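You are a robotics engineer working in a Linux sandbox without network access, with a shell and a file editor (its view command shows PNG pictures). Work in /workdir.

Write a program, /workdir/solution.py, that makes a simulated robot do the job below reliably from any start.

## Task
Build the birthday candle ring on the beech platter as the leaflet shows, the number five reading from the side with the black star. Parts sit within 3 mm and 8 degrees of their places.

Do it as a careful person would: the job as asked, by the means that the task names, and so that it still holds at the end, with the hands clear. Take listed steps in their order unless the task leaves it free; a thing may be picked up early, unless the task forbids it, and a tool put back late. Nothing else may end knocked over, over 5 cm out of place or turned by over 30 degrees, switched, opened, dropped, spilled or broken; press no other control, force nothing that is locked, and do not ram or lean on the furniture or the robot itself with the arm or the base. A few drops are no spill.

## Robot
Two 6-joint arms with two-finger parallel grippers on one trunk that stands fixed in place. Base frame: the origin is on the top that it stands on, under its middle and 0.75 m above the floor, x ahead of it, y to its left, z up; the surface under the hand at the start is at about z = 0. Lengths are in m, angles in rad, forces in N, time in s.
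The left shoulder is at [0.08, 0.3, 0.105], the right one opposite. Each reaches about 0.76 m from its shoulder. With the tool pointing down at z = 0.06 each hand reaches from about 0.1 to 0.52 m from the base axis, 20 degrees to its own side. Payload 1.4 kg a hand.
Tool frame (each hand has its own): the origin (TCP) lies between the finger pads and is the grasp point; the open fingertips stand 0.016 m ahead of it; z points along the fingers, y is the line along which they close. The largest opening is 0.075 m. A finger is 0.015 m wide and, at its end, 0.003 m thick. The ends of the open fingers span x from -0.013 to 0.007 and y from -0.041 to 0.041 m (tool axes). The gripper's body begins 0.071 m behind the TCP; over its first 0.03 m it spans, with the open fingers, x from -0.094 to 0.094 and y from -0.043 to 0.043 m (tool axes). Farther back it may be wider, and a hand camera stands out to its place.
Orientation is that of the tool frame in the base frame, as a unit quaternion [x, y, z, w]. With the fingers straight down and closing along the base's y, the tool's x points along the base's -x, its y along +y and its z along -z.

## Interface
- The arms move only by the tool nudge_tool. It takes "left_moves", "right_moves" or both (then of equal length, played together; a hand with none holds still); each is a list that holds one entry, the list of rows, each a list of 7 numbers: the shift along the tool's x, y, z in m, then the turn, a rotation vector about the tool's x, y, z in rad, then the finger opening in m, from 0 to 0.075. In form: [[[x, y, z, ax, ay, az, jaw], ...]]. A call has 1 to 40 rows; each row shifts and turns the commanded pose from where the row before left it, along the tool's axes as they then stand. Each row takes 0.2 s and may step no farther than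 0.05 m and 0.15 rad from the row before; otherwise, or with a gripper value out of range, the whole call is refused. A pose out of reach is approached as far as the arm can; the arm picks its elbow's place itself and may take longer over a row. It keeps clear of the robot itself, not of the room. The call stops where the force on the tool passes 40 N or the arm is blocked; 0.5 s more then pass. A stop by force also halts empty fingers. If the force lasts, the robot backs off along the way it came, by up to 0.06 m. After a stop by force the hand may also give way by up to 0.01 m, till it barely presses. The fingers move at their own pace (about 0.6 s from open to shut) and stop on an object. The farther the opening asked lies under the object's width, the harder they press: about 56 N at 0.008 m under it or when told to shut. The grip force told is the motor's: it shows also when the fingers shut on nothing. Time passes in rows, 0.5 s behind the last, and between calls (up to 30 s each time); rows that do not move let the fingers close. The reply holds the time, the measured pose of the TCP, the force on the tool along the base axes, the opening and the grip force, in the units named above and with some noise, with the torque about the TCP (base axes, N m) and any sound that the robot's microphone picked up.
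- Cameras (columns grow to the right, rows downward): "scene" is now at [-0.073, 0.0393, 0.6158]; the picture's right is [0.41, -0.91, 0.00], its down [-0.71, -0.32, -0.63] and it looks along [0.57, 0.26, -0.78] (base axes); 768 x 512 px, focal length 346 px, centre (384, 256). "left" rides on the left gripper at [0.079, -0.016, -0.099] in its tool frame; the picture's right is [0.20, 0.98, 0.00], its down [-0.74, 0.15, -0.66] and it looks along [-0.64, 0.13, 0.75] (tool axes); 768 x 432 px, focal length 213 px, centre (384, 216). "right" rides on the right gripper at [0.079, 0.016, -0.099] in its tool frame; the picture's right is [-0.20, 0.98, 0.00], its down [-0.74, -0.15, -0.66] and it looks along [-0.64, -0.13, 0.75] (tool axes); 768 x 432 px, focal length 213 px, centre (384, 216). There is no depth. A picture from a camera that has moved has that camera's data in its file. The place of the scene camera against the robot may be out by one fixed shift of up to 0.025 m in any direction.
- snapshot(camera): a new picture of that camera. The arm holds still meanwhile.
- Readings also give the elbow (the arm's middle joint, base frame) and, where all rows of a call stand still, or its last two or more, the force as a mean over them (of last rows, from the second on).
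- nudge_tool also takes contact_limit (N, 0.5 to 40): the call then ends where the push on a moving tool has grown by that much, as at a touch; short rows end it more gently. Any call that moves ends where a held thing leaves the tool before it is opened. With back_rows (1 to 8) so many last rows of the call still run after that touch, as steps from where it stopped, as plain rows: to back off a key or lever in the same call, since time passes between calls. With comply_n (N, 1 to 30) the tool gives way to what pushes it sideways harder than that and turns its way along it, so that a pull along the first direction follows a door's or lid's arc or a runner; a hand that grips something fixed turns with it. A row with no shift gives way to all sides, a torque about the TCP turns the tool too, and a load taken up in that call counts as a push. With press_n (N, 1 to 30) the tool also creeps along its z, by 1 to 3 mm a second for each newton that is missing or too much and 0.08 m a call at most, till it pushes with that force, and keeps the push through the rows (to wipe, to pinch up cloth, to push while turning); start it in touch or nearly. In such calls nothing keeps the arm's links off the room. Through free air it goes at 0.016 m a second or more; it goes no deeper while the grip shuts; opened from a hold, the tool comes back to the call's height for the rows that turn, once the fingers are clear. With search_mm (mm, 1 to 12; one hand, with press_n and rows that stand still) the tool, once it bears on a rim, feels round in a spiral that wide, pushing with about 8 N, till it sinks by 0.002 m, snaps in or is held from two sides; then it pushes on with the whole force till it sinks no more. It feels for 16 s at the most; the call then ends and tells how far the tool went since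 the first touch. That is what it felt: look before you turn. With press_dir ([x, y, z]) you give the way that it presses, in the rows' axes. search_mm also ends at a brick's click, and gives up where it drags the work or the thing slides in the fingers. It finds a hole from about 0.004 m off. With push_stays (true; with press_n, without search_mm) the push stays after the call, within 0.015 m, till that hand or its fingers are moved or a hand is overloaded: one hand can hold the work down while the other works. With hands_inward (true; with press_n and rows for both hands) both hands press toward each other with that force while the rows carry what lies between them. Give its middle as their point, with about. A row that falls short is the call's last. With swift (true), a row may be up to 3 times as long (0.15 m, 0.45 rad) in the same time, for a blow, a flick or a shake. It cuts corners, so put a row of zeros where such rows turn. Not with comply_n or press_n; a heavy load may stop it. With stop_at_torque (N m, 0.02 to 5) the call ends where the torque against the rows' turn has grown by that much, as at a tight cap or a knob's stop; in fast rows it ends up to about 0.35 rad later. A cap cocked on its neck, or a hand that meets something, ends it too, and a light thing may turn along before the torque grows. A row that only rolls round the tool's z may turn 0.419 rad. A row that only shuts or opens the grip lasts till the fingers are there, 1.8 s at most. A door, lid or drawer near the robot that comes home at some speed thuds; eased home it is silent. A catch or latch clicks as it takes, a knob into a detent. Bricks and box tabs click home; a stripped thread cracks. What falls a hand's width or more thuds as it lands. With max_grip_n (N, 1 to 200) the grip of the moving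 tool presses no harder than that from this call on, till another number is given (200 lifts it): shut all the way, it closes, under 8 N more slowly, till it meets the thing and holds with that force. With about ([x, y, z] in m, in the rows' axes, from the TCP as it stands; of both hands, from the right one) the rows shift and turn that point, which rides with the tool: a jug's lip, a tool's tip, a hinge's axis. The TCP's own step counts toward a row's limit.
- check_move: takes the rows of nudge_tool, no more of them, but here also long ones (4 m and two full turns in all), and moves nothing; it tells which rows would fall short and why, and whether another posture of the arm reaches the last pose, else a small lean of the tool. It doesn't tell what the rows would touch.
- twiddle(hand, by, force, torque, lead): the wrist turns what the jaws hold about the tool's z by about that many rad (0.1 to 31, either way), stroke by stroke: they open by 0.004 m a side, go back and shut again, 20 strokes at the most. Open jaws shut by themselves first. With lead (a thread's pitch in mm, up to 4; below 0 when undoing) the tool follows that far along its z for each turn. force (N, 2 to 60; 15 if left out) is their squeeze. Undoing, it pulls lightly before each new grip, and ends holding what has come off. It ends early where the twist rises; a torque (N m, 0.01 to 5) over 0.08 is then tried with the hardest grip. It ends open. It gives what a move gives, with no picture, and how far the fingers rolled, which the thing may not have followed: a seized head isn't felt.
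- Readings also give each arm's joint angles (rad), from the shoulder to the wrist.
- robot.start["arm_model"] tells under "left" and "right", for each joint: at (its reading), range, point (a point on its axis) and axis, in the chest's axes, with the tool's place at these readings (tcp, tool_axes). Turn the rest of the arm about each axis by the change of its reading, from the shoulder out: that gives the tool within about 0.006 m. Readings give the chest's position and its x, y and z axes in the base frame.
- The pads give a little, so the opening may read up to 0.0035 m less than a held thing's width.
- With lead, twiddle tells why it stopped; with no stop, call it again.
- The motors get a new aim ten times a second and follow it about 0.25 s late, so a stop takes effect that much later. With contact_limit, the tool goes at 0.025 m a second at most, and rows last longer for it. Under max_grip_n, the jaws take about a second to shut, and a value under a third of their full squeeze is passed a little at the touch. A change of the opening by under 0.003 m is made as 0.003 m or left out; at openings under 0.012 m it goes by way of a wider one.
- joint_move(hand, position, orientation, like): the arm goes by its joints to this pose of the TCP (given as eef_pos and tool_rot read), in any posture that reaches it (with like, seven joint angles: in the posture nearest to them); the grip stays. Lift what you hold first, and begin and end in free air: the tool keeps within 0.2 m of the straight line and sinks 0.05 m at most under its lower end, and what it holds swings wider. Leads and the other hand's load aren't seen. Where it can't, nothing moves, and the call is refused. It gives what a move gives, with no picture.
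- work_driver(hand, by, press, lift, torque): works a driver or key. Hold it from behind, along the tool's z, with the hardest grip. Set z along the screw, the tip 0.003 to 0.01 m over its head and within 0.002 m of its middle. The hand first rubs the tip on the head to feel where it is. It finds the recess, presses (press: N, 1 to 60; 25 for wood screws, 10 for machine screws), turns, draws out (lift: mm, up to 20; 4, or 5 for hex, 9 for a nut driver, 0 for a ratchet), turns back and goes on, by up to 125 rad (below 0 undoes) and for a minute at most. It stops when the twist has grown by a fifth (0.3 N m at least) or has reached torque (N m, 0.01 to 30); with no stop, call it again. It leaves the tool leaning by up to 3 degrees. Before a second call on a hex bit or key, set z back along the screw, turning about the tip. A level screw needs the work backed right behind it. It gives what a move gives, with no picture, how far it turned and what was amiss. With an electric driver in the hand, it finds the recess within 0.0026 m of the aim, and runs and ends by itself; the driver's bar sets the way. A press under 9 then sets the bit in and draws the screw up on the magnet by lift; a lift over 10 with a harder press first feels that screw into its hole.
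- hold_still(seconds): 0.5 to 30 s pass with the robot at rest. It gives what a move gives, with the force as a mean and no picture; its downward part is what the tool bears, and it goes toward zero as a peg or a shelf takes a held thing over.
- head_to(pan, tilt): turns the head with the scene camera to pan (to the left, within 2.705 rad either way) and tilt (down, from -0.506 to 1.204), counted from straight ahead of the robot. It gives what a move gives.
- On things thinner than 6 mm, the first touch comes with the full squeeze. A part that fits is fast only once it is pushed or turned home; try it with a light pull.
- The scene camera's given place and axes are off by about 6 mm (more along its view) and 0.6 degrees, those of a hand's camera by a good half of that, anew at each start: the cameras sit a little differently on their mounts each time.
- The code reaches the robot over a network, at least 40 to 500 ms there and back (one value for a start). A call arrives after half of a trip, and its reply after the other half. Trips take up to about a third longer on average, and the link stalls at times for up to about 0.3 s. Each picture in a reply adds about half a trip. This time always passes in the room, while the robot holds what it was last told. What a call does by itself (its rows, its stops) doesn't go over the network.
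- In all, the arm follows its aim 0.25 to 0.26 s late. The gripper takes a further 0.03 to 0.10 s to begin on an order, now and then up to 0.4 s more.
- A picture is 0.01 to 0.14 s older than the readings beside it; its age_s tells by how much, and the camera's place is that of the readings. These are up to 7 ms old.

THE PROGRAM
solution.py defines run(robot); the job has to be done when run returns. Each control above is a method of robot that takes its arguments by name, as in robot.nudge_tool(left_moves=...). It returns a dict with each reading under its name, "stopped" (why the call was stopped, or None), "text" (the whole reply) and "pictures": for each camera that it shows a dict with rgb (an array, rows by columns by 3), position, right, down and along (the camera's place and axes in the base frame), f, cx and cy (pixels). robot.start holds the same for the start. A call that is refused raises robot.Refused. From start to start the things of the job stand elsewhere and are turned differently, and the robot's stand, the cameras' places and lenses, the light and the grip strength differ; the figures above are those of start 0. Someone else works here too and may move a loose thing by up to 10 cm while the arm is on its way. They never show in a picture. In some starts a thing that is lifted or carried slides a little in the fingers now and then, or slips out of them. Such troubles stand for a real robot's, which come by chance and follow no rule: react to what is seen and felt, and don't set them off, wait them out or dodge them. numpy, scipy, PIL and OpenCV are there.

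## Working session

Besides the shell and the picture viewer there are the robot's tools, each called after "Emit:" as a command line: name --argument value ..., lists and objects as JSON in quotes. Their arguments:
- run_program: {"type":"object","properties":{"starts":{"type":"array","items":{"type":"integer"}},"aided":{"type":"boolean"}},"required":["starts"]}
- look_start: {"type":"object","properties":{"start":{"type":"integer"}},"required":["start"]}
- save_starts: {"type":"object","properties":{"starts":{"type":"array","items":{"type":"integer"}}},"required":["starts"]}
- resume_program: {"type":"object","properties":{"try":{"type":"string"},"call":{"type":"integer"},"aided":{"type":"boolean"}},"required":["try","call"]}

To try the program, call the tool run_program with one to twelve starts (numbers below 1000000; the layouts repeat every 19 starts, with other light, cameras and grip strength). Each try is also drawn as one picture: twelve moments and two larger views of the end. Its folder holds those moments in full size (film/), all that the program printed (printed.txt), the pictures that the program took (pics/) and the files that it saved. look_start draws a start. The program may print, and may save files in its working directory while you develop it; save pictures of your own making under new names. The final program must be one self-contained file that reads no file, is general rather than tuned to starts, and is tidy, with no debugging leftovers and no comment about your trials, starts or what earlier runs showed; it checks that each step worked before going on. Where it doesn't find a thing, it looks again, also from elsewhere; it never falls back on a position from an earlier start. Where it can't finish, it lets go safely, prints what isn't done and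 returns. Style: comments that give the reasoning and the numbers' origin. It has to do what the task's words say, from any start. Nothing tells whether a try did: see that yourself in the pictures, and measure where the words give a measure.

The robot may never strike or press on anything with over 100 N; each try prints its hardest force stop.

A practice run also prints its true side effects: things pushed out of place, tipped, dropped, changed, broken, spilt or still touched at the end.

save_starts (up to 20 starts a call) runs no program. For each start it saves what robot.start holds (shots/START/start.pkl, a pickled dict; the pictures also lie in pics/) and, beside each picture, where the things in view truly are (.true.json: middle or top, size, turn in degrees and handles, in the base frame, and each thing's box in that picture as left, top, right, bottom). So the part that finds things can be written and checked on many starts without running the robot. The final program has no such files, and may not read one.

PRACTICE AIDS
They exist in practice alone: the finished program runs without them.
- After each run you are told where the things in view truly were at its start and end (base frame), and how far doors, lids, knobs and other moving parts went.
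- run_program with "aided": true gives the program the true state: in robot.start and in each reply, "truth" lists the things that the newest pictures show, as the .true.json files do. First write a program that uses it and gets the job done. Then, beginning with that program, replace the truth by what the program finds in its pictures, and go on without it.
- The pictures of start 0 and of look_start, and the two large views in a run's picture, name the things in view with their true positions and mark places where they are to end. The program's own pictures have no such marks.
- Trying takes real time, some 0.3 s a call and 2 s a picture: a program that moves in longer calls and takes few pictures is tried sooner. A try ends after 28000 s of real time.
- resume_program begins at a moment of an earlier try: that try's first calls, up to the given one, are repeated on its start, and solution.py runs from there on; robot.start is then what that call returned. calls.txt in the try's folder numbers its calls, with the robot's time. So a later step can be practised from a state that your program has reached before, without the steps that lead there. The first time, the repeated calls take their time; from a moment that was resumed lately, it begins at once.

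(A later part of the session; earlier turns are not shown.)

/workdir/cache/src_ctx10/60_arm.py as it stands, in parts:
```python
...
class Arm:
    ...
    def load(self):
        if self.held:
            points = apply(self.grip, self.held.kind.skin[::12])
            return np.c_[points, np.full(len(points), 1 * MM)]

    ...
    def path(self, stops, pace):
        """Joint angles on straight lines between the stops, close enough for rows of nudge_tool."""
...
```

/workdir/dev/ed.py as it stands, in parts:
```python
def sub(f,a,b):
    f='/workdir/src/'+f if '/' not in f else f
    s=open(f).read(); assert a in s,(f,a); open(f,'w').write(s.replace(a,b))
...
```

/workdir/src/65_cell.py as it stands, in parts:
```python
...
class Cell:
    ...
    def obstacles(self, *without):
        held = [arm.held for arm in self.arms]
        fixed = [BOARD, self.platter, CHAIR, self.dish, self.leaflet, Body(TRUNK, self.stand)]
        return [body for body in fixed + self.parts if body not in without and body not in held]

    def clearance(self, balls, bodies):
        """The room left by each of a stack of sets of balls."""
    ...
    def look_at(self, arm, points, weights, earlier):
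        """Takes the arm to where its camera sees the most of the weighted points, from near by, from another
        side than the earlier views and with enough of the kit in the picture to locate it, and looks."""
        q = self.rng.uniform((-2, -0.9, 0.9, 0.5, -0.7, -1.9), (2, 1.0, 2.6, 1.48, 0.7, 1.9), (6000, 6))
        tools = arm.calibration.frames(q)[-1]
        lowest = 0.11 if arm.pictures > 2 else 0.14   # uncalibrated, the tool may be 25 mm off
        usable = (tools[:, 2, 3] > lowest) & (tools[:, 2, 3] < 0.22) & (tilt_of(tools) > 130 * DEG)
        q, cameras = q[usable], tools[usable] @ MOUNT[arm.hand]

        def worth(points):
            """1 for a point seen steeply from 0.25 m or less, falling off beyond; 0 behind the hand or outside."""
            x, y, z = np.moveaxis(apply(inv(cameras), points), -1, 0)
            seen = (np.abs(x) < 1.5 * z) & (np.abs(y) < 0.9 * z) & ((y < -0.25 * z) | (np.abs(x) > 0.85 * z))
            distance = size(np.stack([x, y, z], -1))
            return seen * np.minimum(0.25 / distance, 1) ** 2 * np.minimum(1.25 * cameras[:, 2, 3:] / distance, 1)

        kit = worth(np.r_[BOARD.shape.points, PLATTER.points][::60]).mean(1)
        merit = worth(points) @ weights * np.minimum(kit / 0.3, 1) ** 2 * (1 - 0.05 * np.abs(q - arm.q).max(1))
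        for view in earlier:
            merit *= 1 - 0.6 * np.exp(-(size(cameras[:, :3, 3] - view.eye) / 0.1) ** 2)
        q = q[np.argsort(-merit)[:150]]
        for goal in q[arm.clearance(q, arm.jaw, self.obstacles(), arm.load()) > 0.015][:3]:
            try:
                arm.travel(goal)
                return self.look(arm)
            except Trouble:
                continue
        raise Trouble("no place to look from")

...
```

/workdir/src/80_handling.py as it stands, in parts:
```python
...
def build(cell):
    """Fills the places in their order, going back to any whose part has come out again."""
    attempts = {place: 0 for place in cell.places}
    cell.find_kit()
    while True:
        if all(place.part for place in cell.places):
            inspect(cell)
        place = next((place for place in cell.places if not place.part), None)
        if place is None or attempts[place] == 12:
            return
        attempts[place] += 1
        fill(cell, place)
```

```bash
cd /workdir && cat src/60_arm.py src/70_planning.py; cat dev/build.sh dev/debug.py
```

```text
# ======================================================================================
# Moving an arm
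# ======================================================================================

class Trouble(Exception):
    """A step didn't go as planned; the part is looked for and tried again.
    penalty: what it adds to the cost of working that way once more."""

    penalty = 1


class Contact(Trouble):
    def __init__(self):
        super().__init__("the hand met something")


class NoWay(Trouble):
    penalty = 20


FAR = 0.02              # more room than this is as good as any
TALLEST = 0.095         # a candle in its rack, with the wick
ROOM_ON_THE_WAY = 0.012  # the tool trails its command, which cuts corners by about this much
JOINT_SPARE = 0.05      # rad that plans keep from the limits, for corrections
STIFFNESS = 3 / MM       # newtons for each metre that the command lies below what the tool touches
TOUCH = 10              # N; lower contact limits are set off by the joints' friction
PARKED = {"left": np.array([1.6, -0.25, 1.5, 1.48, 0, 0]), "right": np.array([-1.6, -0.25, 1.5, 1.48, 0, 0])}


class Arm:
    """Every move is reckoned from the pose that was last read. The command differs from that by no more
    than friction holds back (1 to 2 mm), so errors don't add up, whatever a stop has done to the command."""

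    def __init__(self, cell, hand):
        self.cell, self.hand, self.calibration = cell, hand, Calibration(hand, np.eye(4))
        self.jaw, self.held, self.plan, self.grip = OPEN, None, None, None   # grip: the held part's pose in the tool's frame
        self.trim = np.zeros(6)   # what the last picture showed beyond the calibration; holds nearby only
        self.target, self.mishaps = np.eye(4), []   # the tool's pose for the work at hand; (such poses, penalty) that failed
        self.q = self.first_q = np.zeros(6)
        self.pictures, self.cast, self.squeezing = 0, np.zeros(2), False

    def read_joints(self, q):
        """The arm stays behind while the swing motor crosses its backlash."""
        self.calibration.slack = np.clip(self.calibration.slack - (q[0] - self.q[0]), -BACKLASH, BACKLASH)
        self.q = q

    def read(self, reply):
        self.read_joints(joints_for(self.hand, read_pose(reply, self.hand)))
        self.gap, self.force = reply[self.hand + "_finger_gap"], np.array(reply[self.hand + "_contact_force"])

    @property
    def other(self):
        return self.cell.arms[self is self.cell.arms[0]]

    @property
    def tool(self):
        return nudged(self.calibration.frames(self.q)[-1], self.trim)

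    def joints(self, T):
        return self.calibration.joints(T)

    def balls(self, q, jaw, load=None):
        """The links' balls and the hand's, with those of a load (given in the tool's frame), at joint angles q."""
        tool, hand, stand = self.calibration.frames(q)[-1], hand_balls(self.hand, jaw), self.cell.stand
        frames = arm_frames(self.hand, joints_for(self.hand, inv(stand) @ tool))
        links = [moved_balls(stand @ frame, balls) for frame, balls in zip(frames, LINK_BALLS)]
        return links, moved_balls(tool, hand if load is None else np.r_[load, hand])

    def load(self):
        if self.held:
            points = apply(self.grip, self.held.kind.skin[::12])
            return np.c_[points, np.full(len(points), 1 * MM)]

    def guard_room(self, q, jaw, other):
        """How far the hand is from being halted by the robot's guard; other: the other arm's joint angles."""
        frames = arm_frames(self.hand, q)
        hand = moved_balls(frames[-1], guarded_hand(self.hand, jaw))
        trunk = GUARDED_TRUNK.distance(hand[..., :3].reshape(-1, 3), 0.1).reshape(hand.shape[:-1]) - hand[..., 3]
        uppers = frames[1], arm_frames(self.other.hand, other)[1]
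        return np.min([trunk.min(-1), *(pair_clearance(hand, moved_balls(upper, GUARDED_ARM)) for upper in uppers)], axis=0)

    def clearance(self, q, jaw, bodies, load=None, other=None):
        """The room that is left at each row of joint angles."""
        other = self.other.q if other is None else other
        links, hand = self.balls(q, jaw, load)
        moving = np.concatenate([links[2], links[3], hand], 1)
        coarse = np.concatenate([hand[:, :-len(PALM_BALLS) - 1:10], hand[:, -len(PALM_BALLS) - 1:]], 1)
        others, other_hand = self.other.balls(other, self.other.jaw)
        others = np.vstack([*others, other_hand[::10], other_hand[-len(PALM_BALLS) - 1:]])
        return np.min([self.cell.clearance(moving, bodies), self.guard_room(q, jaw, other) + 0.01,
                       pair_clearance(coarse, np.concatenate(links[:2], 1)) + 0.002,
                       pair_clearance(np.concatenate([*links[1:], coarse], 1), others) - 0.013], axis=0)

    def send(self, poses, **options):
        """Runs through poses as the robot reads them, from where the tool is. Returns why it stopped, if it did."""
        rows = rows_along([tool_pose(self.hand, self.q), *poses], 0 if self.squeezing else self.jaw)
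        for k in range(0, len(rows), 40):
            reply = self.cell.call("nudge_tool", **{self.hand + "_moves": [rows[k:k + 40]]}, **options)
            if self.held and self.gap < self.jaw - 5 * MM:   # the pads give by up to 3.5 mm
                part, self.held = self.held, None
                self.cell.lose(part)
                raise Trouble(f"the {part.kind.name} has slipped out")
            if reply["stopped"]:
                return reply["stopped"]

    def stay(self, rows, **options):
        return self.send([tool_pose(self.hand, self.q)] * rows, **options)

    def shut(self, force):
        self.squeezing = True
        self.stay(3, max_grip_n=force)

    def open(self, opening):
        self.held, self.squeezing, self.jaw = None, False, min(opening, OPEN)
        self.stay(2)

    def press(self, force, rows, **options):
        """Goes straight down, by 3 mm a row or more, until the tool bears on something with this force."""
        below = tool_pose(self.hand, self.joints(nudged(shifted(self.tool, -0.01 * UP), -self.trim)))
        way = unit((inv(tool_pose(self.hand, self.q)) @ below)[:3, 3])
        self.stay(rows, press_n=force, press_dir=[float(v) for v in way], **options)

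    def ease(self, force):
        """Takes back a push of this force."""
        self.slide(shifted(self.tool, force / STIFFNESS * UP))

    def slide(self, T, pace=0.012, **options):
        """Straight to the true pose T, at `pace` metres a row."""
        goal = self.joints(nudged(T, -self.trim))
        if joint_room(goal) < 0.005:
            raise Trouble("out of reach")
        swing = goal[0] - self.q[0]
        if abs(swing) > 0.0005:   # less is 0.2 mm at the tool, and not worth crossing the backlash for
            goal[0] += self.calibration.slack + BACKLASH * np.sign(swing)
        return self.send(straight(tool_pose(self.hand, self.q), tool_pose(self.hand, goal), pace, 0.08)[1:], **options)

    def feel(self, T):
        """Straight to T, but no farther than a touch. With the arm stretched, friction alone may set off the
        stop, so a stop is tried again with a higher limit. A free move ends up to 3 mm off."""
        for limit in (TOUCH, 1.5 * TOUCH, 1.5 * TOUCH, 1.5 * TOUCH):
            before = self.tool
            stopped = self.slide(T, 0.005, contact_limit=limit)
            if not stopped or size(step_to(before, self.tool)[:3]) < 1.5 * MM and limit > TOUCH:
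                break
        if size(step_to(self.tool, T)[:3]) > (2 if stopped else 6) * MM:
            raise Contact()

    def miss(self, T, points):
        """How far the points (in the tool's frame) are from where they would be with the tool at T; height counts less."""
        return size((apply(T, points) - apply(self.tool, points)) * (1, 1, 0.3)).max()

    def settle(self, T, within, points=np.zeros((1, 3))):
        """Brings the tool to T. The joints stick and slip, so full corrections of under 1.5 mm would hunt about the goal."""
        for _ in range(6):
            miss, step = self.miss(T, points), step_to(self.tool, T)
            if miss < within and size(step[3:]) < 0.8 * DEG:
                return
            if self.slide(nudged(self.tool, step * (1 if miss > 1.5 * MM else 0.7))) or self.force[2] > 1.5 * TOUCH:
                raise Contact()

    def raised(self, q, lift):
        """Joint angles with the TCP higher up. Where the joints need it, the hand tips about the TCP, in the
        arm's plane, and comes in toward the shoulder."""
        if not lift:
            return q
        tips, inward = np.mgrid[-20 * DEG:70 * DEG:2.5 * DEG, 0:0.09:0.004].reshape(2, -1)
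        tool, plane = tool_pose(self.hand, q), turn(2, q[0])
        up = joints_for(self.hand, pose(tool[:3, 3] + lift * UP - inward[:, None] * plane[:, 0],
                                        plane @ turn(1, -tips) @ plane.T @ tool[:3, :3]))
        lack = np.maximum(JOINT_SPARE - joint_room(up), 0)
        return up[np.argmin(lack / 0.001 + np.abs(tips) / (30 * DEG) + inward / 0.01)]

    def path(self, stops, pace):
        """Joint angles on straight lines between the stops, close enough for rows of nudge_tool."""
        legs = []
        for a, b in zip(stops, stops[1:]):
            poses = tool_pose(self.hand, np.linspace(a, b, 9))
            steps = np.array([step_to(A, B) for A, B in zip(poses, poses[1:])])
            count = 8 * max(size(steps[:, :3]).max() / pace, size(steps[:, 3:]).max() / (4 * pace))
            legs.append(np.linspace(a, b, int(count) + 2)[1:])
        return np.vstack(legs)

    def is_barred(self, path):
        """Whether the robot's guard would halt the arm on its way through these joint angles."""
        poses = tool_pose(self.hand, path[np.linspace(0, len(path) - 1, min(len(path), 40)).round().astype(int)])
        rows = rows_along([tool_pose(self.hand, self.q), *poses], self.jaw)
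        return "would meet" in self.cell.robot.check_move(**{self.hand + "_moves": [rows]})["text"]

    def routes(self, goal):
        """Stops on free ways to the goal: arcs, the lowest first, and then detours by random postures."""
        bodies, load, rng = self.cell.obstacles(), self.load(), np.random.default_rng(0)
        ends = self.clearance(np.array([self.q, goal]), self.jaw, bodies, load) - 1 * MM
        heights = (0, 0.025, 0.05, 0.08, 0.12)
        lifts = sorted(((a, b) for a in heights for b in heights),   # tight ends are best left and reached steeply
                       key=lambda pair: sum(pair) + 0.06 * np.sum((ends < ROOM_ON_THE_WAY) & (np.array(pair) == 0)))
        tips = self.calibration.frames(np.array([self.q, goal]))[-1][:, :3, 3]
        if not self.held and size((tips[0] - tips[1])[:2]) > 0.04:   # things may have been moved: over them all is safest
            lifts.insert(0, np.maximum(TALLEST + 0.03 - tips[:, 2], 0))
        for k in range(len(lifts) + 120):
            a, b = lifts[k] if k < len(lifts) else rng.uniform(0, 0.1, 2)
            vias = [self.raised(self.q, a), self.raised(goal, b)]
            if k >= len(lifts):
                middle = (self.q + goal + PARKED[self.hand] * (0, 2, 2, 2, 0, 0)) / (2, 4, 4, 4, 4, 2)
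                vias.insert(1, self.raised(np.clip(middle + rng.normal(0, 0.3, 6), JOINT_MIN, JOINT_MAX), 0.01))
            stops = [self.q, *vias, goal]
            path = self.path(stops, 0.012)
            tips = tool_pose(self.hand, path)[:, :3, 3]
            # Next to the ends there may be little room, but it has to grow on the way.
            needed = np.minimum(ends[0] + 0.12 * size(tips - tips[0]), ends[1] + 0.12 * size(tips - tips[-1]))
            if (self.clearance(path, self.jaw, bodies, load) >= np.minimum(needed, ROOM_ON_THE_WAY)).all():
                yield stops

    def travel(self, goal, *onward):
        """To the joint angles `goal`, by a way on which the robot also lets the arm go onward."""
        for stops in islice(self.routes(goal), 8):
            if not self.is_barred(self.path([*stops, *onward], 0.024)):
                break
        else:
            raise NoWay(f"there is no free way for the {self.hand} arm")
        if np.abs(goal - self.q).max() > 0.02:
            self.trim = np.zeros(6)
            stopped = self.send(tool_pose(self.hand, self.path(stops, 0.024)))
            miss = step_to(tool_pose(self.hand, self.q), tool_pose(self.hand, goal))
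            if stopped or size(miss[:3]) > 0.015 or size(miss[3:]) > 5 * DEG:
                raise NoWay(f"the {self.hand} arm didn't get there ({stopped})")

    def rise(self):
        """Takes the fingertips, or what they hold, straight up to above all loose parts."""
        lift = min(TALLEST + 0.012 - self.balls(self.q, self.jaw, self.load())[1][:, 2].min(), 0.1)
        if lift > 0.005:
            self.send(tool_pose(self.hand, self.path([self.raised(self.q, h) for h in np.linspace(0, lift, 5)], 0.01)))


# ======================================================================================
# Choosing a grasp: one hold on the part has to suit both where it lies and where it goes.
# Costs are in rough units of risk; 1 is about that of working with the hand tipped by 45 degrees.
# ======================================================================================

# Where on the pads the part is taken (tool x and z, mm) and what that costs: deeper holds better.
PAD_SPOTS = ((-3, 3, 0), (-2, 8.5, 0.15), (0, 11.5, 0.4), (1, 13.5, 1.0))
PLAY = 11 * MM        # the fingers open this much wider than the part, some five times the aim's error
REGRASP_COST = 3.0
# Shares of the safety margins that a plan may use up if there is no other, and that a move may use up once begun.
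MORE_SLACK, LAST_SLACK = 0.5, 1.0


class Holds:
    """All holds on a kind of part, as poses of the tool in the part's frame."""

    def __init__(self, kind, with_pinches):
        grips = [(*grip, False) for grip in kind.grips] + [(*grip, True) for grip in kind.pinches if with_pinches]
        rows = [(pose(np.array(point) * MM, frame @ turn(2, side) @ turn(1, angle) @ FINGERS_DOWN) @ pose((-x * MM, 0, -z * MM)),
                 (x * MM, 0, z * MM), width * MM, cost + spot_cost, askew)
                for point, frame, width, cost, askew in grips for side in ((0, np.pi) if kind.turns == 1 else (0,))
                for angle in np.arange(-180, 180, 7.5) * DEG for x, z, spot_cost in PAD_SPOTS]
        self.kind = kind
        self.tools, self.spots, self.widths, self.costs, self.askew = (np.array(column) for column in zip(*rows))


def way_out(tools, kind, T):
    """The shift that takes the open fingers off a part at T: up, but in the plane of the pads."""
    across = tools[..., :3, 1]
    way = unit(UP - across * across[..., 2:])
    tips = apply(tools, np.array([(FINGER_FRONT, 0, 15.9), (-4.7, 0, 15.9)]) * MM)[..., 2].min(-1)
    return way * np.maximum(apply(T, kind.skin)[:, 2].max() + 8 * MM - tips, 25 * MM)[..., None]


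def tool_costs(arm, tools, jaw, kind, T, bodies, slack):
    """The cost of working on the part at T with the tool at each of the poses; inf where it can't be done.
    slack: the share of the safety margins that may be used up."""
    tilts = np.pi - tilt_of(tools)
    costs = np.where(tilts < (70 + 8 * slack) * DEG, (tilts / (45 * DEG)) ** 2, np.inf)
    k = np.flatnonzero(costs < np.inf)
    out = way_out(tools[k], kind, T)
    q = np.array([arm.joints(shifted(tools[k], share * out)) for share in (0, 0.5, 1)])
    room = arm.calibration.room(q).min(0)
    # Joints that are nearly in line or near a limit follow small corrections badly.
    costs[k] += np.where(room > JOINT_SPARE * (1 - 0.8 * slack), np.maximum(1 - room / 0.25, 0) ** 2 + 0.3 * q[0, :, 4] ** 2, np.inf)
    for mishap, penalty in arm.mishaps:   # another try had better be made some 15 degrees or 25 mm from this
        turned = (tools[k, :3, :3] - mishap[:3, :3]).reshape(-1, 9) / np.sqrt(2)
        costs[k] += penalty * np.exp(-(size(turned) / (15 * DEG)) ** 2 - (size(tools[k, :3, 3] - mishap[:3, 3]) / 0.025) ** 2)
    q, k = q[:, costs[k] < np.inf], k[costs[k] < np.inf]
    for stage in range(3):
        if len(k):
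            parked = PARKED[arm.other.hand]
            gap = arm.clearance(q[stage], jaw, bodies + [Body(kind.shape, T)] * (stage == 0), other=parked)
            guard = arm.guard_room(q[stage], jaw, parked)
            free = (gap > -2.5 * MM * slack) & (guard > (6 - 24 * slack) * MM)
            tightness = np.maximum(1 - gap / (4 * MM), 0) ** 2 + 2 * np.maximum(1 - guard / (12 * MM), 0) ** 2
            costs[k] += np.where(free, tightness * (1.5 if stage == 0 else 0.5), np.inf)
            q, k = q[:, free], k[free]
    return costs


def hold_costs(arm, holds, T, bodies, wanted, slack):
    """For each wanted hold, the least cost over the part's symmetries, and the part's pose that has it."""
    poses = T @ holds.kind.spins
    costs = np.full((len(holds.tools), len(poses)), np.inf)
    if tilt_of(T) > 10 * DEG or T[2, 3] > (BOARD_TOP + 3) * MM or resting_place(holds.kind, T).depth:
        wanted = wanted & ~holds.askew   # such a grip suits only a part that stands free
    for width in np.unique(holds.widths[wanted]):
        k = wanted & (holds.widths == width)
        tools = (poses @ holds.tools[k, None]).reshape(-1, 4, 4)
        costs[k] = tool_costs(arm, tools, width + PLAY, holds.kind, T, bodies, slack).reshape(-1, len(poses))
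    return costs.min(1), poses[costs.argmin(1)]


class Plan:
    """With this arm and hold, the part is taken at the pose `start` and put down in the place."""

    def __init__(self, cost, part, arm, holds, k, start, place):
        self.cost, self.part, self.arm, self.start, self.place = cost, part, arm, start, place
        self.hold, self.spot, self.width = holds.tools[k], holds.spots[k], holds.widths[k]


def resting_place(kind, T):
    """The pose T as a place; it is as deep as the rack's hole, if it lies in one."""
    racked = any(size((T - seat)[:3, 3]) < 3 * MM for seat in kind.seats)
    depth = height_map(T[None, :3, 3] + (0.009, 0, 0), [BOARD], 0)[0] / MM - BOARD_TOP if racked else 0
    return Place("rack" if racked else "top", kind, T, depth)


def resting_places(cell, part, bodies):
    """Where a part may be put down to be taken anew, with what that costs: its rack, or free stretches of the top."""
    kind, places = part.kind, []
    yaws = np.arange(0, 360 / kind.turns, 45) * DEG
    for seat in kind.seats:
        if is_free(kind, seat[None], bodies)[0] and len(places) < 4:
            places += [(0.5, resting_place(kind, seat @ level(yaw=yaw))) for yaw in ((0, np.pi) if kind is FIVE else yaws)]
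    spots = np.mgrid[-0.24:0.12:0.01, -0.32:0.33:0.01, 0:1].reshape(3, -1).T
    ring = np.insert(circle(1)[::3], 2, 0, axis=1) * (size((kind.shape.high - kind.shape.low)[:2]) / 2 + 0.008)
    heights = height_map((spots[:, None] + np.r_[ring, ring / 2]).reshape(-1, 3), [BOARD], 0).reshape(len(spots), -1)
    spots[:, 2] = heights[:, 0]
    spots = spots[(np.ptp(heights, axis=1) == 0) & (heights[:, 0] <= BOARD_TOP * MM)]
    room = np.min([body.distance(spots + 0.012 * UP, 0.15) for body in bodies if body is not BOARD], 0) - size(ring[0])
    for arm in cell.arms * 2 * (kind is not CANDLE):   # a candle would topple or roll
        reach = size((spots - apply(cell.base, ARM_BASE[arm.hand]))[:, :2])
        merit = np.where(room > 0.005, np.minimum(room, 0.04) - 0.25 * np.abs(reach - 0.33), -np.inf)
        if len(spots) and merit.max() > -0.05:
            spot = spots[merit.argmax()]
            room = np.minimum(room, size(spots - spot) - 0.08)
            for k, rest in enumerate(kind.rests):
                places += [(0 if kind in QUARTERS else 1 + (k > 0), resting_place(kind, level(*spot, yaw) @ rest))
                           for yaw in (yaws if abs(rest[2, 2]) > 0.99 else np.arange(0, 360, 45) * DEG)]
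    return places


def plan_move(cell, part, place, bodies, detours=True, slack=0.0):
    """The first move of the cheapest way that brings the part to the place (None: to any resting
    place), if need be by way of up to three resting places. None if there is no way."""
    holds, arms = Holds(part.kind, slack > 0), cell.arms
    base = np.array([holds.costs + cell.handicap(arm) for arm in arms])

    def costs_at(T, wanted):
        return [np.array(column) for column in zip(*(hold_costs(arm, holds, T, bodies, k, slack) for arm, k in zip(arms, wanted)))]

    def plan(costs, target):
        a, k = np.unravel_index(costs.argmin(), costs.shape)
        return Plan(costs[a, k], part, arms[a], holds, k, starts[a, k], target)

    everywhere = base < np.inf
    taking, starts = costs_at(part.pose, everywhere)
    if taking.min() == np.inf:
        return None
    plans = [plan(base + taking + costs_at(place.pose, taking < np.inf)[0], place)] if place else []
    if not place or detours and plans[0].cost > base.min() + 2 * REGRASP_COST:
        ending = costs_at(place.pose, everywhere)[0] if place else None
        rests = [(cost + REGRASP_COST, rest) for cost, rest in resting_places(cell, part, bodies)
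                 if size(step_to(rest.pose, part.pose) * (1, 1, 1, 0.05, 0.05, 0.05)) > 0.02]
        # One resting place needs only the holds that suit the start or the end, which is much quicker.
        for wanted in ((taking < np.inf) | (ending < np.inf), everywhere) if place else (taking < np.inf,):
            there = [costs_at(rest.pose, wanted)[0] for _, rest in rests]
            onward = [cost + ((base + costs + ending).min() if place else 0) for (cost, _), costs in zip(rests, there)]
            for _ in range(2 * (wanted is everywhere)):
                onward = [min(best, cost + min((base + costs + other).min() + more for other, more in zip(there, onward)))
                          for (cost, _), costs, best in zip(rests, there, onward)]
            plans += [plan(base + taking + costs + more, rest) for costs, more, (_, rest) in zip(there, onward, rests)]
            if any(plan.cost < np.inf for plan in plans):
                break
    return min((plan for plan in plans if plan.cost < np.inf), key=lambda plan: plan.cost, default=None)
cd /workdir; if [ "$1" = clean ]; then cat src/*.py > solution.py; else cat src/*.py dev/debug.py > solution.py; fi; python3 -c "import ast;ast.parse(open('solution.py').read())"; python3 -m pyflakes solution.py 2>/dev/null; wc -l solution.py


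# ---- development only: logging ----
import time, traceback, builtins, pickle
_L = open('log.txt', 'w'); _S = dict(n=0, pic=0, t=0, view=None)
np.set_printoptions(precision=1, suppress=True, linewidth=200)
def _log(*a): builtins.print(*a, file=_L, flush=True)
def print(*a):
    _S['tr'] = _S.get('tr', 0) + 1; _log('!!', *a); builtins.print(_S['n'], *a)
def _st(s): return '%s %s' % (s[:3] * 1e3, s[3:] / DEG)
_call = Cell.call
def _c(self, control, **k):
    if _S['n'] > 1500 or _S.get('tr', 0) > 9: raise RuntimeError('dev abort')
    r = _call(self, control, **k); _S['n'] += 1; _S['t'] = r['time_s']
    h = 'right' if 'right_moves' in k else 'left'; a = self.arms[h == 'right']
    o = {x: v for x, v in k.items() if 'moves' not in x and x != 'press_dir'}
    _log('   c%d t%.0f %s rows%d %s tool%s%s gap%.1f F%s %s %s' % (_S['n'], r['time_s'], h[0], len(k.get(h + '_moves', [[]])[0]), o or '', a.tool[:3, 3] * 1e3,
         ' foot%s' % (a.held.pose[:3, 3] * 1e3) if a.held else '', a.gap * 1e3, a.force, (r['stopped'] or '')[:110], r.get('sound', '')))
    if 'search_mm' in k: _log('   ', r['text'].split('time_s')[0])
    return r
Cell.call = _c
_loc = locate_camera
def locate_camera(view, *a):
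    f = _loc(view, *a); view.fit = f; return f
def _wl(fn):
    def g(self, *a):
        t = time.process_time(); v = fn(self, *a); _S['n'] += 1; _S['pic'] += 1; _S['view'] = v; v.number = _S['pic']
        _log('  look c%d p%d sup%.2f n%d blur%.2f %s cpu%.1f' % (_S['n'], _S['pic'], v.fit.support, v.fit.count, v.blur, 'trim ' + _st(a[0].trim) if a else 'head', time.process_time() - t), '' if v.located else 'NOT LOCATED')
        _V.append(dict(number=v.number, call=_S['n'], camera=v.camera, balls=v.balls, mount=v.mount, gap=v.gap, located=v.located, cast=v.colours.cast,
                       parts=[(p.kind.name, p.pose) for p in self.parts], platter=self.platter.pose, held=[self.parts.index(x.held) for x in self.arms if x.held]))
        return v
    return g
_V = []
Cell.look, Cell.look_from_head = _wl(Cell.look), _wl(Cell.look_from_head)
_fk = Cell.find_kit
def _f(self):
    _fk(self); _S['n'] += 1; _S['pic'] += 1; _log('kit', self.base[:2, 3] * 1e3, yaw_of(self.base) / DEG)
Cell.find_kit = _f
_lose = Cell.lose
def _l(self, part):
    _log('LOSE', part.kind.name, part.middle * 1e3, part.place and part.place.name); _lose(self, part)
Cell.lose = _l
_search = Cell.search
def _s(self):
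    _log('SEARCH', [k.name for k in self.missing()]); old = list(self.parts); t = time.process_time(); _search(self)
    for p in self.parts:
        if p not in old: _log('  found', p.kind.name, p.middle * 1e3, 'tilt %.0f yaw %.0f sup %.2f paint %.2f' % (tilt_of(p.pose) / DEG, yaw_of(p.pose) / DEG, p.fit.support, p.paint), p.place and p.place.name)
    _log('  still missing', [k.name for k in self.missing()], 'leaflet', self.leaflet.pose[:2, 3] * 1e3, 'dish', self.dish.pose[:2, 3] * 1e3, 'cpu %.0f' % (time.process_time() - t))
Cell.search = _s
_fits = []
_Fit = Fit.__init__
def _fi(self, *a):
    _Fit(self, *a); _fits.append(self)
Fit.__init__ = _fi
def _wm(fn, who):
    def g(cell, x, view, *a):
        p = who(x)
        if p is None: return fn(cell, x, view, *a)
        T = p.pose; del _fits[:]
        try: return fn(cell, x, view, *a)
        finally:
            _log('  ' + fn.__name__.strip('<lambda>'), p.kind.name if isinstance(p, Part) else 'platter', _st(step_to(T, p.pose)), 'sup', ' '.join('%.2f' % f.support for f in _fits), 'n', _fits[-1].count if _fits else 0, 'at', p.pose[:3, 3] * 1e3, 'tilt %.1f' % (tilt_of(p.pose) / DEG))
            _V[-1]['held'] = [cell.parts.index(x.held) for x in cell.arms if x.held]; _V[-1]['parts'] = [(q.kind.name, q.pose) for q in cell.parts]; _V[-1]['platter'] = cell.platter.pose
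    return g
measure = _wm(measure, lambda p: p)
def _m1(c, a, v, s, se):
    r = _mh0(c, a, v, s, se); f = _fits[0]; g = copy(f); g.support = r; _fits[:] = [f, g]
_mh = _wm(_m1, lambda a: a.held); _mh0 = measure_held; _m1.__name__ = ''
def measure_held(cell, arm, view, standing=False, searching=False):
    _L.write('  STAND' if standing else '  air'); _mh(cell, arm, view, standing, searching)
measure_carrier = _wm(measure_carrier, lambda pl: pl.on and pl.on.part)
_take, _put, _release, _push = take, Insertion.run, Insertion.release, Insertion.push
def take(cell, plan):
    T = plan.start @ plan.hold
    _log('TAKE', plan.part.kind.name, plan.part.middle * 1e3, '->', plan.place.name, plan.arm.hand, 'cost %.1f tooltilt %.0f' % (plan.cost, 180 - tilt_of(T) / DEG), 'spot', plan.spot * 1e3, 'grip', apply(plan.hold, plan.spot) * 1e3, 'cpu %.0f' % time.process_time())
    _take(cell, plan)
def _p(self):
    place = self.place; _log('PUT', place.name, place.pose[:3, 3] * 1e3, 'rim %.1f' % ((place.pose[2, 3] + place.depth) * 1e3)); _put(self)
Insertion.run = _p
def _off(self):
    s = step_to(self.home, self.part.pose); R = self.arm.tool[:3, :3]; y = R[:, 1]; x = np.cross(y, UP)
    return 'off(tool x,y) %.2f %.2f h %.1f rot %s' % (s[:3] @ x * 1e3, s[:3] @ y * 1e3, self.height * 1e3, s[3:] / DEG)
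def _pu(self, insist):
    _log('  PUSH', _off(self)); ok = _push(self, insist); _log('  PUSHED', ok, _off(self)); return ok
Insertion.push = _pu
_rim = Insertion.learn_from_rim
def _ri(self):
    _log('  RIM', _off(self)); _rim(self); _log('  RIM learnt', _off(self))
Insertion.learn_from_rim = _ri
def _re(self):
    _log('RELEASE held-home', _st(step_to(self.home, self.part.pose))); _release(self)
Insertion.release = _re
_is = seen_pose
def seen_pose(cell, part, guesses, views, least):
    del _fits[:]; T = _is(cell, part, guesses, views, least); f = _fits[0]
    _log('  seated', part.kind.name, T is not None, 'sup', ' '.join('%.2f' % g.support for g in _fits), 'n', f.count, _st(step_to(part.kind.alike(guesses[0], f.pose), f.pose if T is None else T)))
    if len(views) > 1:
        N = cell.platter.pose; q = place = part.place; chain = np.eye(4)
        while q.on: chain = q.seat @ chain; q = q.on
        m = step_to(place.kind.alike(N @ chain, f.pose), f.pose); _S.setdefault('worst', []).append((size(m[:3]) * 1e3, size(m[3:]) / DEG, place.name))
    return T
_barred = Arm.is_barred
def _b(self, path):
    r = _barred(self, path); _S['n'] += 1
    if r: _log('  BARRED', self.hand)
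    return r
Arm.is_barred = _b
_run = run
def run(robot):
    try: _run(robot)
    except Exception: _log(traceback.format_exc()); builtins.print(traceback.format_exc()[-600:])
    if 'worst' in _S: w = _S['worst'][-18:]; builtins.print('worst %.1f mm %s;' % max(w)[::2], '%.1f deg %s' % max(x[1:] for x in w))
    pickle.dump(_V, open('views.pkl', 'wb')); builtins.print('calls', _S['n'], 'pics', _S['pic'], 'time', _S['t'], 'cpu %.0f' % time.process_time())
```

```bash
cd /workdir && cat dev/ed.py && python3 - <<'E'
import sys; sys.path.insert(0,'dev')
from ed import *
sub('src/65_cell.py', '''        q = q[np.argsort(-merit)[:150]]
        for goal in q[arm.clearance(q, arm.jaw, self.obstacles(), arm.load()) > 0.015][:3]:
''', '''        batches = np.array_split(q[np.argsort(-merit)], 10)   # the best first; the others are seldom needed
        free = (batch[arm.clearance(batch, arm.jaw, self.obstacles(), arm.load()) > 0.015] for batch in batches)
        for goal in islice((goal for batch in free for goal in batch[:3]), 7):
''')
sub('src/80_handling.py', 'attempts[place] == 12', 'attempts[place] == 16')
E
sed -i "s/_S.get('tr', 0) > 9/_S.get('tr', 0) > 12/" dev/debug.py; sh dev/build.sh
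```

```text
def sub(f,a,b):
    f='/workdir/src/'+f if '/' not in f else f
    s=open(f).read(); assert a in s,(f,a); open(f,'w').write(s.replace(a,b))
def between(f,a,b,new):
    f='/workdir/src/'+f if '/' not in f else f
    s=open(f).read(); i=s.index(a); j=s.index(b,i) if b else len(s); open(f,'w').write(s[:i]+new+s[j:])
2415 solution.py
```

Emit:
run_program --starts '[192,194,198,199,200,201]'

```text
start 192: the program ran to its end; ended at 1021 s after 677 calls; force stops 0; side effects: none; picture: runs/023_start192/film.png
truly, at the start (base frame, m): beech platter middle [0.315, 0.366, 0.026], turned -89.0 degrees; red ring quarter middle [0.334, 0.131, 0.02], turned -89.0 degrees; yellow ring quarter middle [0.402, 0.603, 0.02], turned -89.0 degrees; green ring quarter middle [0.322, 0.601, 0.02], turned -89.0 degrees; blue ring quarter middle [0.414, 0.133, 0.02], turned -89.0 degrees; candle cup middle [0.16, 0.495, 0.024], turned 175.0 degrees; birthday candle middle [0.253, 0.224, 0.047], turned -89.0 degrees; candle cup middle [0.132, 0.606, 0.013], turned 126.0 degrees; birthday candle middle [0.254, 0.18, 0.047], turned -89.0 degrees; candle cup middle [0.2, 0.573, 0.024], turned -89.0 degrees; birthday candle middle [0.255, 0.136, 0.047], turned -89.0 degrees; candle cup middle [0.094, 0.667, 0.013], turned -98.0 degrees; birthday candle middle [0.256, 0.092, 0.047], turned -89.0 degrees; candle cup middle [0.087, 0.463, 0.013], turned -150.0 degrees; birthday candle middle [0.257, 0.048, 0.047], turned -89.0 degrees; heart figure middle [0.188, 0.193, 0.034], turned -89.0 degrees
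truly, at the end (base frame, m): beech platter middle [0.316, 0.366, 0.026], turned -89.0 degrees; red ring quarter middle [0.366, 0.419, 0.038], turned -43.0 degrees; yellow ring quarter middle [0.369, 0.314, 0.038], turned -134.0 degrees; green ring quarter middle [0.265, 0.312, 0.038], turned 136.0 degrees; blue ring quarter middle [0.262, 0.416, 0.038], turned 46.0 degrees; candle cup middle [0.391, 0.399, 0.05], turned 177.0 degrees; birthday candle middle [0.239, 0.332, 0.085], turned -29.0 degrees; candle cup middle [0.392, 0.335, 0.05], turned 9.0 degrees; birthday candle middle [0.349, 0.29, 0.085], turned -103.0 degrees; candle cup middle [0.349, 0.29, 0.05], turned -149.0 degrees; birthday candle middle [0.344, 0.443, 0.085], turned 32.0 degrees; candle cup middle [0.345, 0.443, 0.05], turned -160.0 degrees; birthday candle middle [0.391, 0.399, 0.085], turned 31.0 degrees; candle cup middle [0.239, 0.332, 0.05], turned 90.0 degrees; birthday candle middle [0.392, 0.335, 0.085], turned 0.0 degrees; heart figure middle [0.281, 0.441, 0.06], turned 91.0 degrees
677 the ring is built
worst 1.1 mm candle in the cup at 67.5 degrees; 0.8 deg green quarter
calls 677 pics 132 time 1020.5 cpu 155

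start 194: the program ran to its end; ended at 984 s after 644 calls; force stops 0; side effects: none; picture: runs/023_start194/film.png
truly, at the start (base frame, m): beech platter middle [0.312, 0.348, 0.026], turned -91.0 degrees; red ring quarter middle [0.32, 0.113, 0.02], turned -91.0 degrees; yellow ring quarter middle [0.408, 0.581, 0.02], turned -91.0 degrees; green ring quarter middle [0.328, 0.583, 0.02], turned -91.0 degrees; blue ring quarter middle [0.408, 0.122, 0.02], turned 88.0 degrees; candle cup middle [0.119, 0.7, 0.013], turned 179.0 degrees; birthday candle middle [0.243, 0.209, 0.047], turned -91.0 degrees; candle cup middle [0.071, 0.555, 0.013], turned 34.0 degrees; birthday candle middle [0.243, 0.165, 0.047], turned -91.0 degrees; candle cup middle [0.162, 0.623, 0.024], turned 26.0 degrees; birthday candle middle [0.242, 0.121, 0.047], turned -91.0 degrees; candle cup middle [0.089, 0.608, 0.013], turned 162.0 degrees; birthday candle middle [0.241, 0.077, 0.047], turned -91.0 degrees; candle cup middle [0.158, 0.57, 0.024], turned 52.0 degrees; birthday candle middle [0.241, 0.033, 0.047], turned -91.0 degrees; heart figure middle [0.177, 0.18, 0.034], turned -91.0 degrees
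truly, at the end (base frame, m): beech platter middle [0.312, 0.348, 0.026], turned -91.0 degrees; red ring quarter middle [0.365, 0.399, 0.038], turned -46.0 degrees; yellow ring quarter middle [0.363, 0.295, 0.038], turned -136.0 degrees; green ring quarter middle [0.259, 0.297, 0.038], turned 134.0 degrees; blue ring quarter middle [0.26, 0.401, 0.038], turned 44.0 degrees; candle cup middle [0.234, 0.318, 0.05], turned -89.0 degrees; birthday candle middle [0.39, 0.379, 0.085], turned -92.0 degrees; candle cup middle [0.342, 0.271, 0.05], turned -97.0 degrees; birthday candle middle [0.234, 0.318, 0.085], turned -29.0 degrees; candle cup middle [0.389, 0.379, 0.05], turned -51.0 degrees; birthday candle middle [0.342, 0.271, 0.085], turned -16.0 degrees; candle cup middle [0.345, 0.424, 0.05], turned 103.0 degrees; birthday candle middle [0.344, 0.424, 0.085], turned -30.0 degrees; candle cup middle [0.388, 0.315, 0.05], turned -10.0 degrees; birthday candle middle [0.388, 0.315, 0.085], turned -32.0 degrees; heart figure middle [0.281, 0.425, 0.06], turned 89.0 degrees
134 green quarter: the green quarter isn't where it was
644 the ring is built
worst 1.0 mm red quarter; 1.7 deg red quarter
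calls 644 pics 133 time 983.6 cpu 167

start 198: the program ran to its end; ended at 1217 s after 708 calls; force stops 0; side effects: none; picture: runs/023_start198/film.png
truly, at the start (base frame, m): beech platter middle [0.3, 0.445, 0.026], turned -90.0 degrees; red ring quarter middle [0.313, 0.21, 0.02], turned -90.0 degrees; yellow ring quarter middle [0.393, 0.68, 0.02], turned -90.0 degrees; green ring quarter middle [0.313, 0.68, 0.02], turned -90.0 degrees; blue ring quarter middle [0.393, 0.21, 0.02], turned -90.0 degrees; candle cup middle [0.074, 0.67, 0.013], turned -119.0 degrees; birthday candle middle [0.234, 0.305, 0.047], turned -90.0 degrees; candle cup middle [0.115, 0.642, 0.012], turned 92.0 degrees; birthday candle middle [0.234, 0.261, 0.047], turned -90.0 degrees; candle cup middle [0.146, 0.803, 0.013], turned 28.0 degrees; birthday candle middle [0.234, 0.217, 0.047], turned -90.0 degrees; candle cup middle [0.121, 0.596, 0.013], turned 160.0 degrees; birthday candle middle [0.234, 0.173, 0.047], turned -90.0 degrees; candle cup middle [0.082, 0.549, 0.013], turned 89.0 degrees; birthday candle middle [0.234, 0.129, 0.047], turned -90.0 degrees; heart figure middle [0.455, 0.324, 0.023], turned -97.0 degrees
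truly, at the end (base frame, m): beech platter middle [0.3, 0.445, 0.026], turned -90.0 degrees; red ring quarter middle [0.352, 0.497, 0.038], turned -45.0 degrees; yellow ring quarter middle [0.352, 0.393, 0.038], turned -135.0 degrees; green ring quarter middle [0.249, 0.393, 0.038], turned 135.0 degrees; birthday candle middle [0.331, 0.369, 0.085], turned -14.0 degrees; candle cup middle [0.331, 0.368, 0.05], turned 91.0 degrees; candle cup middle [0.377, 0.412, 0.05], turned 179.0 degrees; birthday candle middle [0.377, 0.412, 0.085], turned 60.0 degrees; candle cup middle [0.376, 0.477, 0.05], turned 22.0 degrees; birthday candle middle [0.376, 0.477, 0.085], turned 29.0 degrees; tree figure middle [0.269, 0.368, 0.064], turned -91.0 degrees; number five middle [0.3, 0.445, 0.068], turned -90.0 degrees; spinner arrow middle [0.18, -0.458, 0.018], turned -90.0 degrees; red game wedge middle [0.287, -0.508, 0.025], turned -90.0 degrees; candle ring board middle [0.29, 0.445, 0.014], turned -90.0 degrees; spinner base middle [0.295, -0.68, 0.033], turned -90.0 degrees
708 the ring is built
worst 1.6 mm candle in the cup at -67.5 degrees; 1.5 deg green quarter
calls 708 pics 139 time 1216.5 cpu 166

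start 199: the program ran to its end; ended at 909 s after 640 calls; force stops 0; side effects: none; picture: runs/023_start199/film.png
truly, at the start (base frame, m): beech platter middle [0.306, 0.353, 0.026], turned -89.0 degrees; red ring quarter middle [0.3, 0.141, 0.02], turned -96.0 degrees; yellow ring quarter middle [0.395, 0.589, 0.02], turned -89.0 degrees; green ring quarter middle [0.315, 0.588, 0.02], turned -89.0 degrees; blue ring quarter middle [0.413, 0.153, 0.02], turned -86.0 degrees; candle cup middle [0.103, 0.707, 0.013], turned 68.0 degrees; birthday candle middle [0.242, 0.212, 0.047], turned -89.0 degrees; candle cup middle [0.112, 0.659, 0.013], turned -50.0 degrees; birthday candle middle [0.242, 0.168, 0.047], turned -89.0 degrees; candle cup middle [0.146, 0.483, 0.024], turned 23.0 degrees; birthday candle middle [0.243, 0.124, 0.047], turned -89.0 degrees; candle cup middle [0.088, 0.454, 0.013], turned -46.0 degrees; birthday candle middle [0.244, 0.08, 0.047], turned -89.0 degrees; candle cup middle [0.106, 0.604, 0.013], turned -104.0 degrees; birthday candle middle [0.244, 0.036, 0.047], turned -89.0 degrees; heart figure middle [0.176, 0.181, 0.034], turned -89.0 degrees
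truly, at the end (base frame, m): beech platter middle [0.306, 0.353, 0.026], turned -89.0 degrees; red ring quarter middle [0.357, 0.406, 0.038], turned -44.0 degrees; yellow ring quarter middle [0.359, 0.302, 0.038], turned -134.0 degrees; green ring quarter middle [0.255, 0.3, 0.038], turned 136.0 degrees; blue ring quarter middle [0.253, 0.404, 0.038], turned 46.0 degrees; candle cup middle [0.229, 0.319, 0.05], turned 54.0 degrees; birthday candle middle [0.337, 0.43, 0.085], turned 29.0 degrees; candle cup middle [0.336, 0.43, 0.05], turned -137.0 degrees; birthday candle middle [0.229, 0.32, 0.085], turned -31.0 degrees; candle cup middle [0.382, 0.385, 0.05], turned -82.0 degrees; birthday candle middle [0.338, 0.277, 0.085], turned -59.0 degrees; candle cup middle [0.338, 0.277, 0.05], turned 141.0 degrees; birthday candle middle [0.382, 0.385, 0.085], turned 17.0 degrees; candle cup middle [0.382, 0.322, 0.05], turned -165.0 degrees; birthday candle middle [0.382, 0.322, 0.085], turned -29.0 degrees; heart figure middle [0.272, 0.429, 0.06], turned 91.0 degrees
66 yellow quarter: the yellow quarter isn't where it was
640 the ring is built
worst 1.1 mm candle in the cup at -157.5 degrees; 1.5 deg tree at -112.5 degrees
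calls 640 pics 129 time 909.4 cpu 158

start 200: the program ran to its end; ended at 977 s after 681 calls; force stops 0; side effects: none; picture: runs/023_start200/film.png
truly, at the start (base frame, m): beech platter middle [0.3, 0.345, 0.026], turned -90.0 degrees; red ring quarter middle [0.313, 0.11, 0.02], turned -90.0 degrees; yellow ring quarter middle [0.393, 0.58, 0.02], turned -90.0 degrees; green ring quarter middle [0.313, 0.58, 0.02], turned -90.0 degrees; blue ring quarter middle [0.388, 0.081, 0.02], turned -90.0 degrees; candle cup middle [0.089, 0.574, 0.013], turned -1.0 degrees; birthday candle middle [0.234, 0.205, 0.047], turned -90.0 degrees; candle cup middle [0.144, 0.507, 0.024], turned 72.0 degrees; birthday candle middle [0.234, 0.161, 0.047], turned -90.0 degrees; candle cup middle [0.112, 0.565, 0.012], turned 70.0 degrees; birthday candle middle [0.234, 0.117, 0.047], turned -90.0 degrees; candle cup middle [0.115, 0.444, 0.013], turned 94.0 degrees; birthday candle middle [0.234, 0.073, 0.047], turned -90.0 degrees; candle cup middle [0.104, 0.654, 0.012], turned -88.0 degrees; birthday candle middle [0.234, 0.029, 0.047], turned -90.0 degrees; heart figure middle [0.466, 0.089, 0.023], turned -164.0 degrees
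truly, at the end (base frame, m): beech platter middle [0.301, 0.345, 0.026], turned -90.0 degrees; red ring quarter middle [0.353, 0.397, 0.038], turned -44.0 degrees; yellow ring quarter middle [0.354, 0.293, 0.038], turned -135.0 degrees; green ring quarter middle [0.25, 0.293, 0.038], turned 135.0 degrees; blue ring quarter middle [0.249, 0.397, 0.038], turned 45.0 degrees; candle cup middle [0.378, 0.314, 0.05], turned -91.0 degrees; birthday candle middle [0.225, 0.312, 0.085], turned 0.0 degrees; candle cup middle [0.378, 0.377, 0.05], turned 29.0 degrees; birthday candle middle [0.332, 0.422, 0.085], turned -29.0 degrees; candle cup middle [0.226, 0.313, 0.05], turned -1.0 degrees; birthday candle middle [0.334, 0.268, 0.085], turned -1.0 degrees; candle cup middle [0.332, 0.422, 0.05], turned 20.0 degrees; birthday candle middle [0.377, 0.314, 0.085], turned 1.0 degrees; candle cup middle [0.334, 0.268, 0.05], turned 88.0 degrees; birthday candle middle [0.378, 0.377, 0.085], turned 1.0 degrees; heart figure middle [0.268, 0.421, 0.06], turned -89.0 degrees
328 cup at -67.5 degrees: the cup can't be put down as it is held
681 the ring is built
worst 1.0 mm candle in the cup at -67.5 degrees; 0.9 deg five
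calls 681 pics 137 time 977.3 cpu 160

start 201: the program ran to its end; ended at 1185 s after 711 calls; force stops 0; side effects: none; picture: runs/023_start201/film.png
truly, at the start (base frame, m): beech platter middle [0.304, 0.456, 0.026], turned -89.0 degrees; red ring quarter middle [0.359, 0.277, 0.02], turned 23.0 degrees; yellow ring quarter middle [0.394, 0.692, 0.02], turned -89.0 degrees; green ring quarter middle [0.314, 0.691, 0.02], turned -89.0 degrees; blue ring quarter middle [0.465, 0.17, 0.018], turned 16.0 degrees; candle cup middle [0.144, 0.559, 0.024], turned -152.0 degrees; birthday candle middle [0.24, 0.315, 0.047], turned -89.0 degrees; candle cup middle [0.115, 0.806, 0.013], turned -98.0 degrees; birthday candle middle [0.24, 0.271, 0.047], turned -89.0 degrees; candle cup middle [0.164, 0.633, 0.024], turned -171.0 degrees; birthday candle middle [0.241, 0.227, 0.047], turned -89.0 degrees; candle cup middle [0.146, 0.746, 0.024], turned 99.0 degrees; birthday candle middle [0.241, 0.183, 0.047], turned -89.0 degrees; candle cup middle [0.104, 0.618, 0.013], turned -71.0 degrees; birthday candle middle [0.242, 0.139, 0.047], turned -89.0 degrees; heart figure middle [0.174, 0.285, 0.034], turned -89.0 degrees
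truly, at the end (base frame, m): beech platter middle [0.305, 0.456, 0.026], turned -89.0 degrees; red ring quarter middle [0.356, 0.508, 0.038], turned -44.0 degrees; yellow ring quarter middle [0.357, 0.404, 0.038], turned -134.0 degrees; green ring quarter middle [0.253, 0.403, 0.038], turned 136.0 degrees; candle cup middle [0.38, 0.488, 0.05], turned 59.0 degrees; birthday candle middle [0.228, 0.423, 0.085], turned 2.0 degrees; candle cup middle [0.228, 0.423, 0.05], turned 28.0 degrees; birthday candle middle [0.337, 0.379, 0.085], turned -13.0 degrees; candle cup middle [0.337, 0.379, 0.05], turned -52.0 degrees; birthday candle middle [0.381, 0.424, 0.085], turned -15.0 degrees; candle cup middle [0.381, 0.424, 0.05], turned -39.0 degrees; birthday candle middle [0.38, 0.488, 0.085], turned 4.0 degrees; tree figure middle [0.273, 0.379, 0.064], turned 90.0 degrees; number five middle [0.305, 0.455, 0.068], turned -90.0 degrees; spinner arrow middle [0.18, -0.458, 0.018], turned -90.0 degrees; orange game wedge middle [0.287, -0.412, 0.025], turned -90.0 degrees
711 the ring is built
worst 1.7 mm candle in the cup at 22.5 degrees; 1.0 deg flower at 157.5 degrees
calls 711 pics 143 time 1184.9 cpu 165
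```

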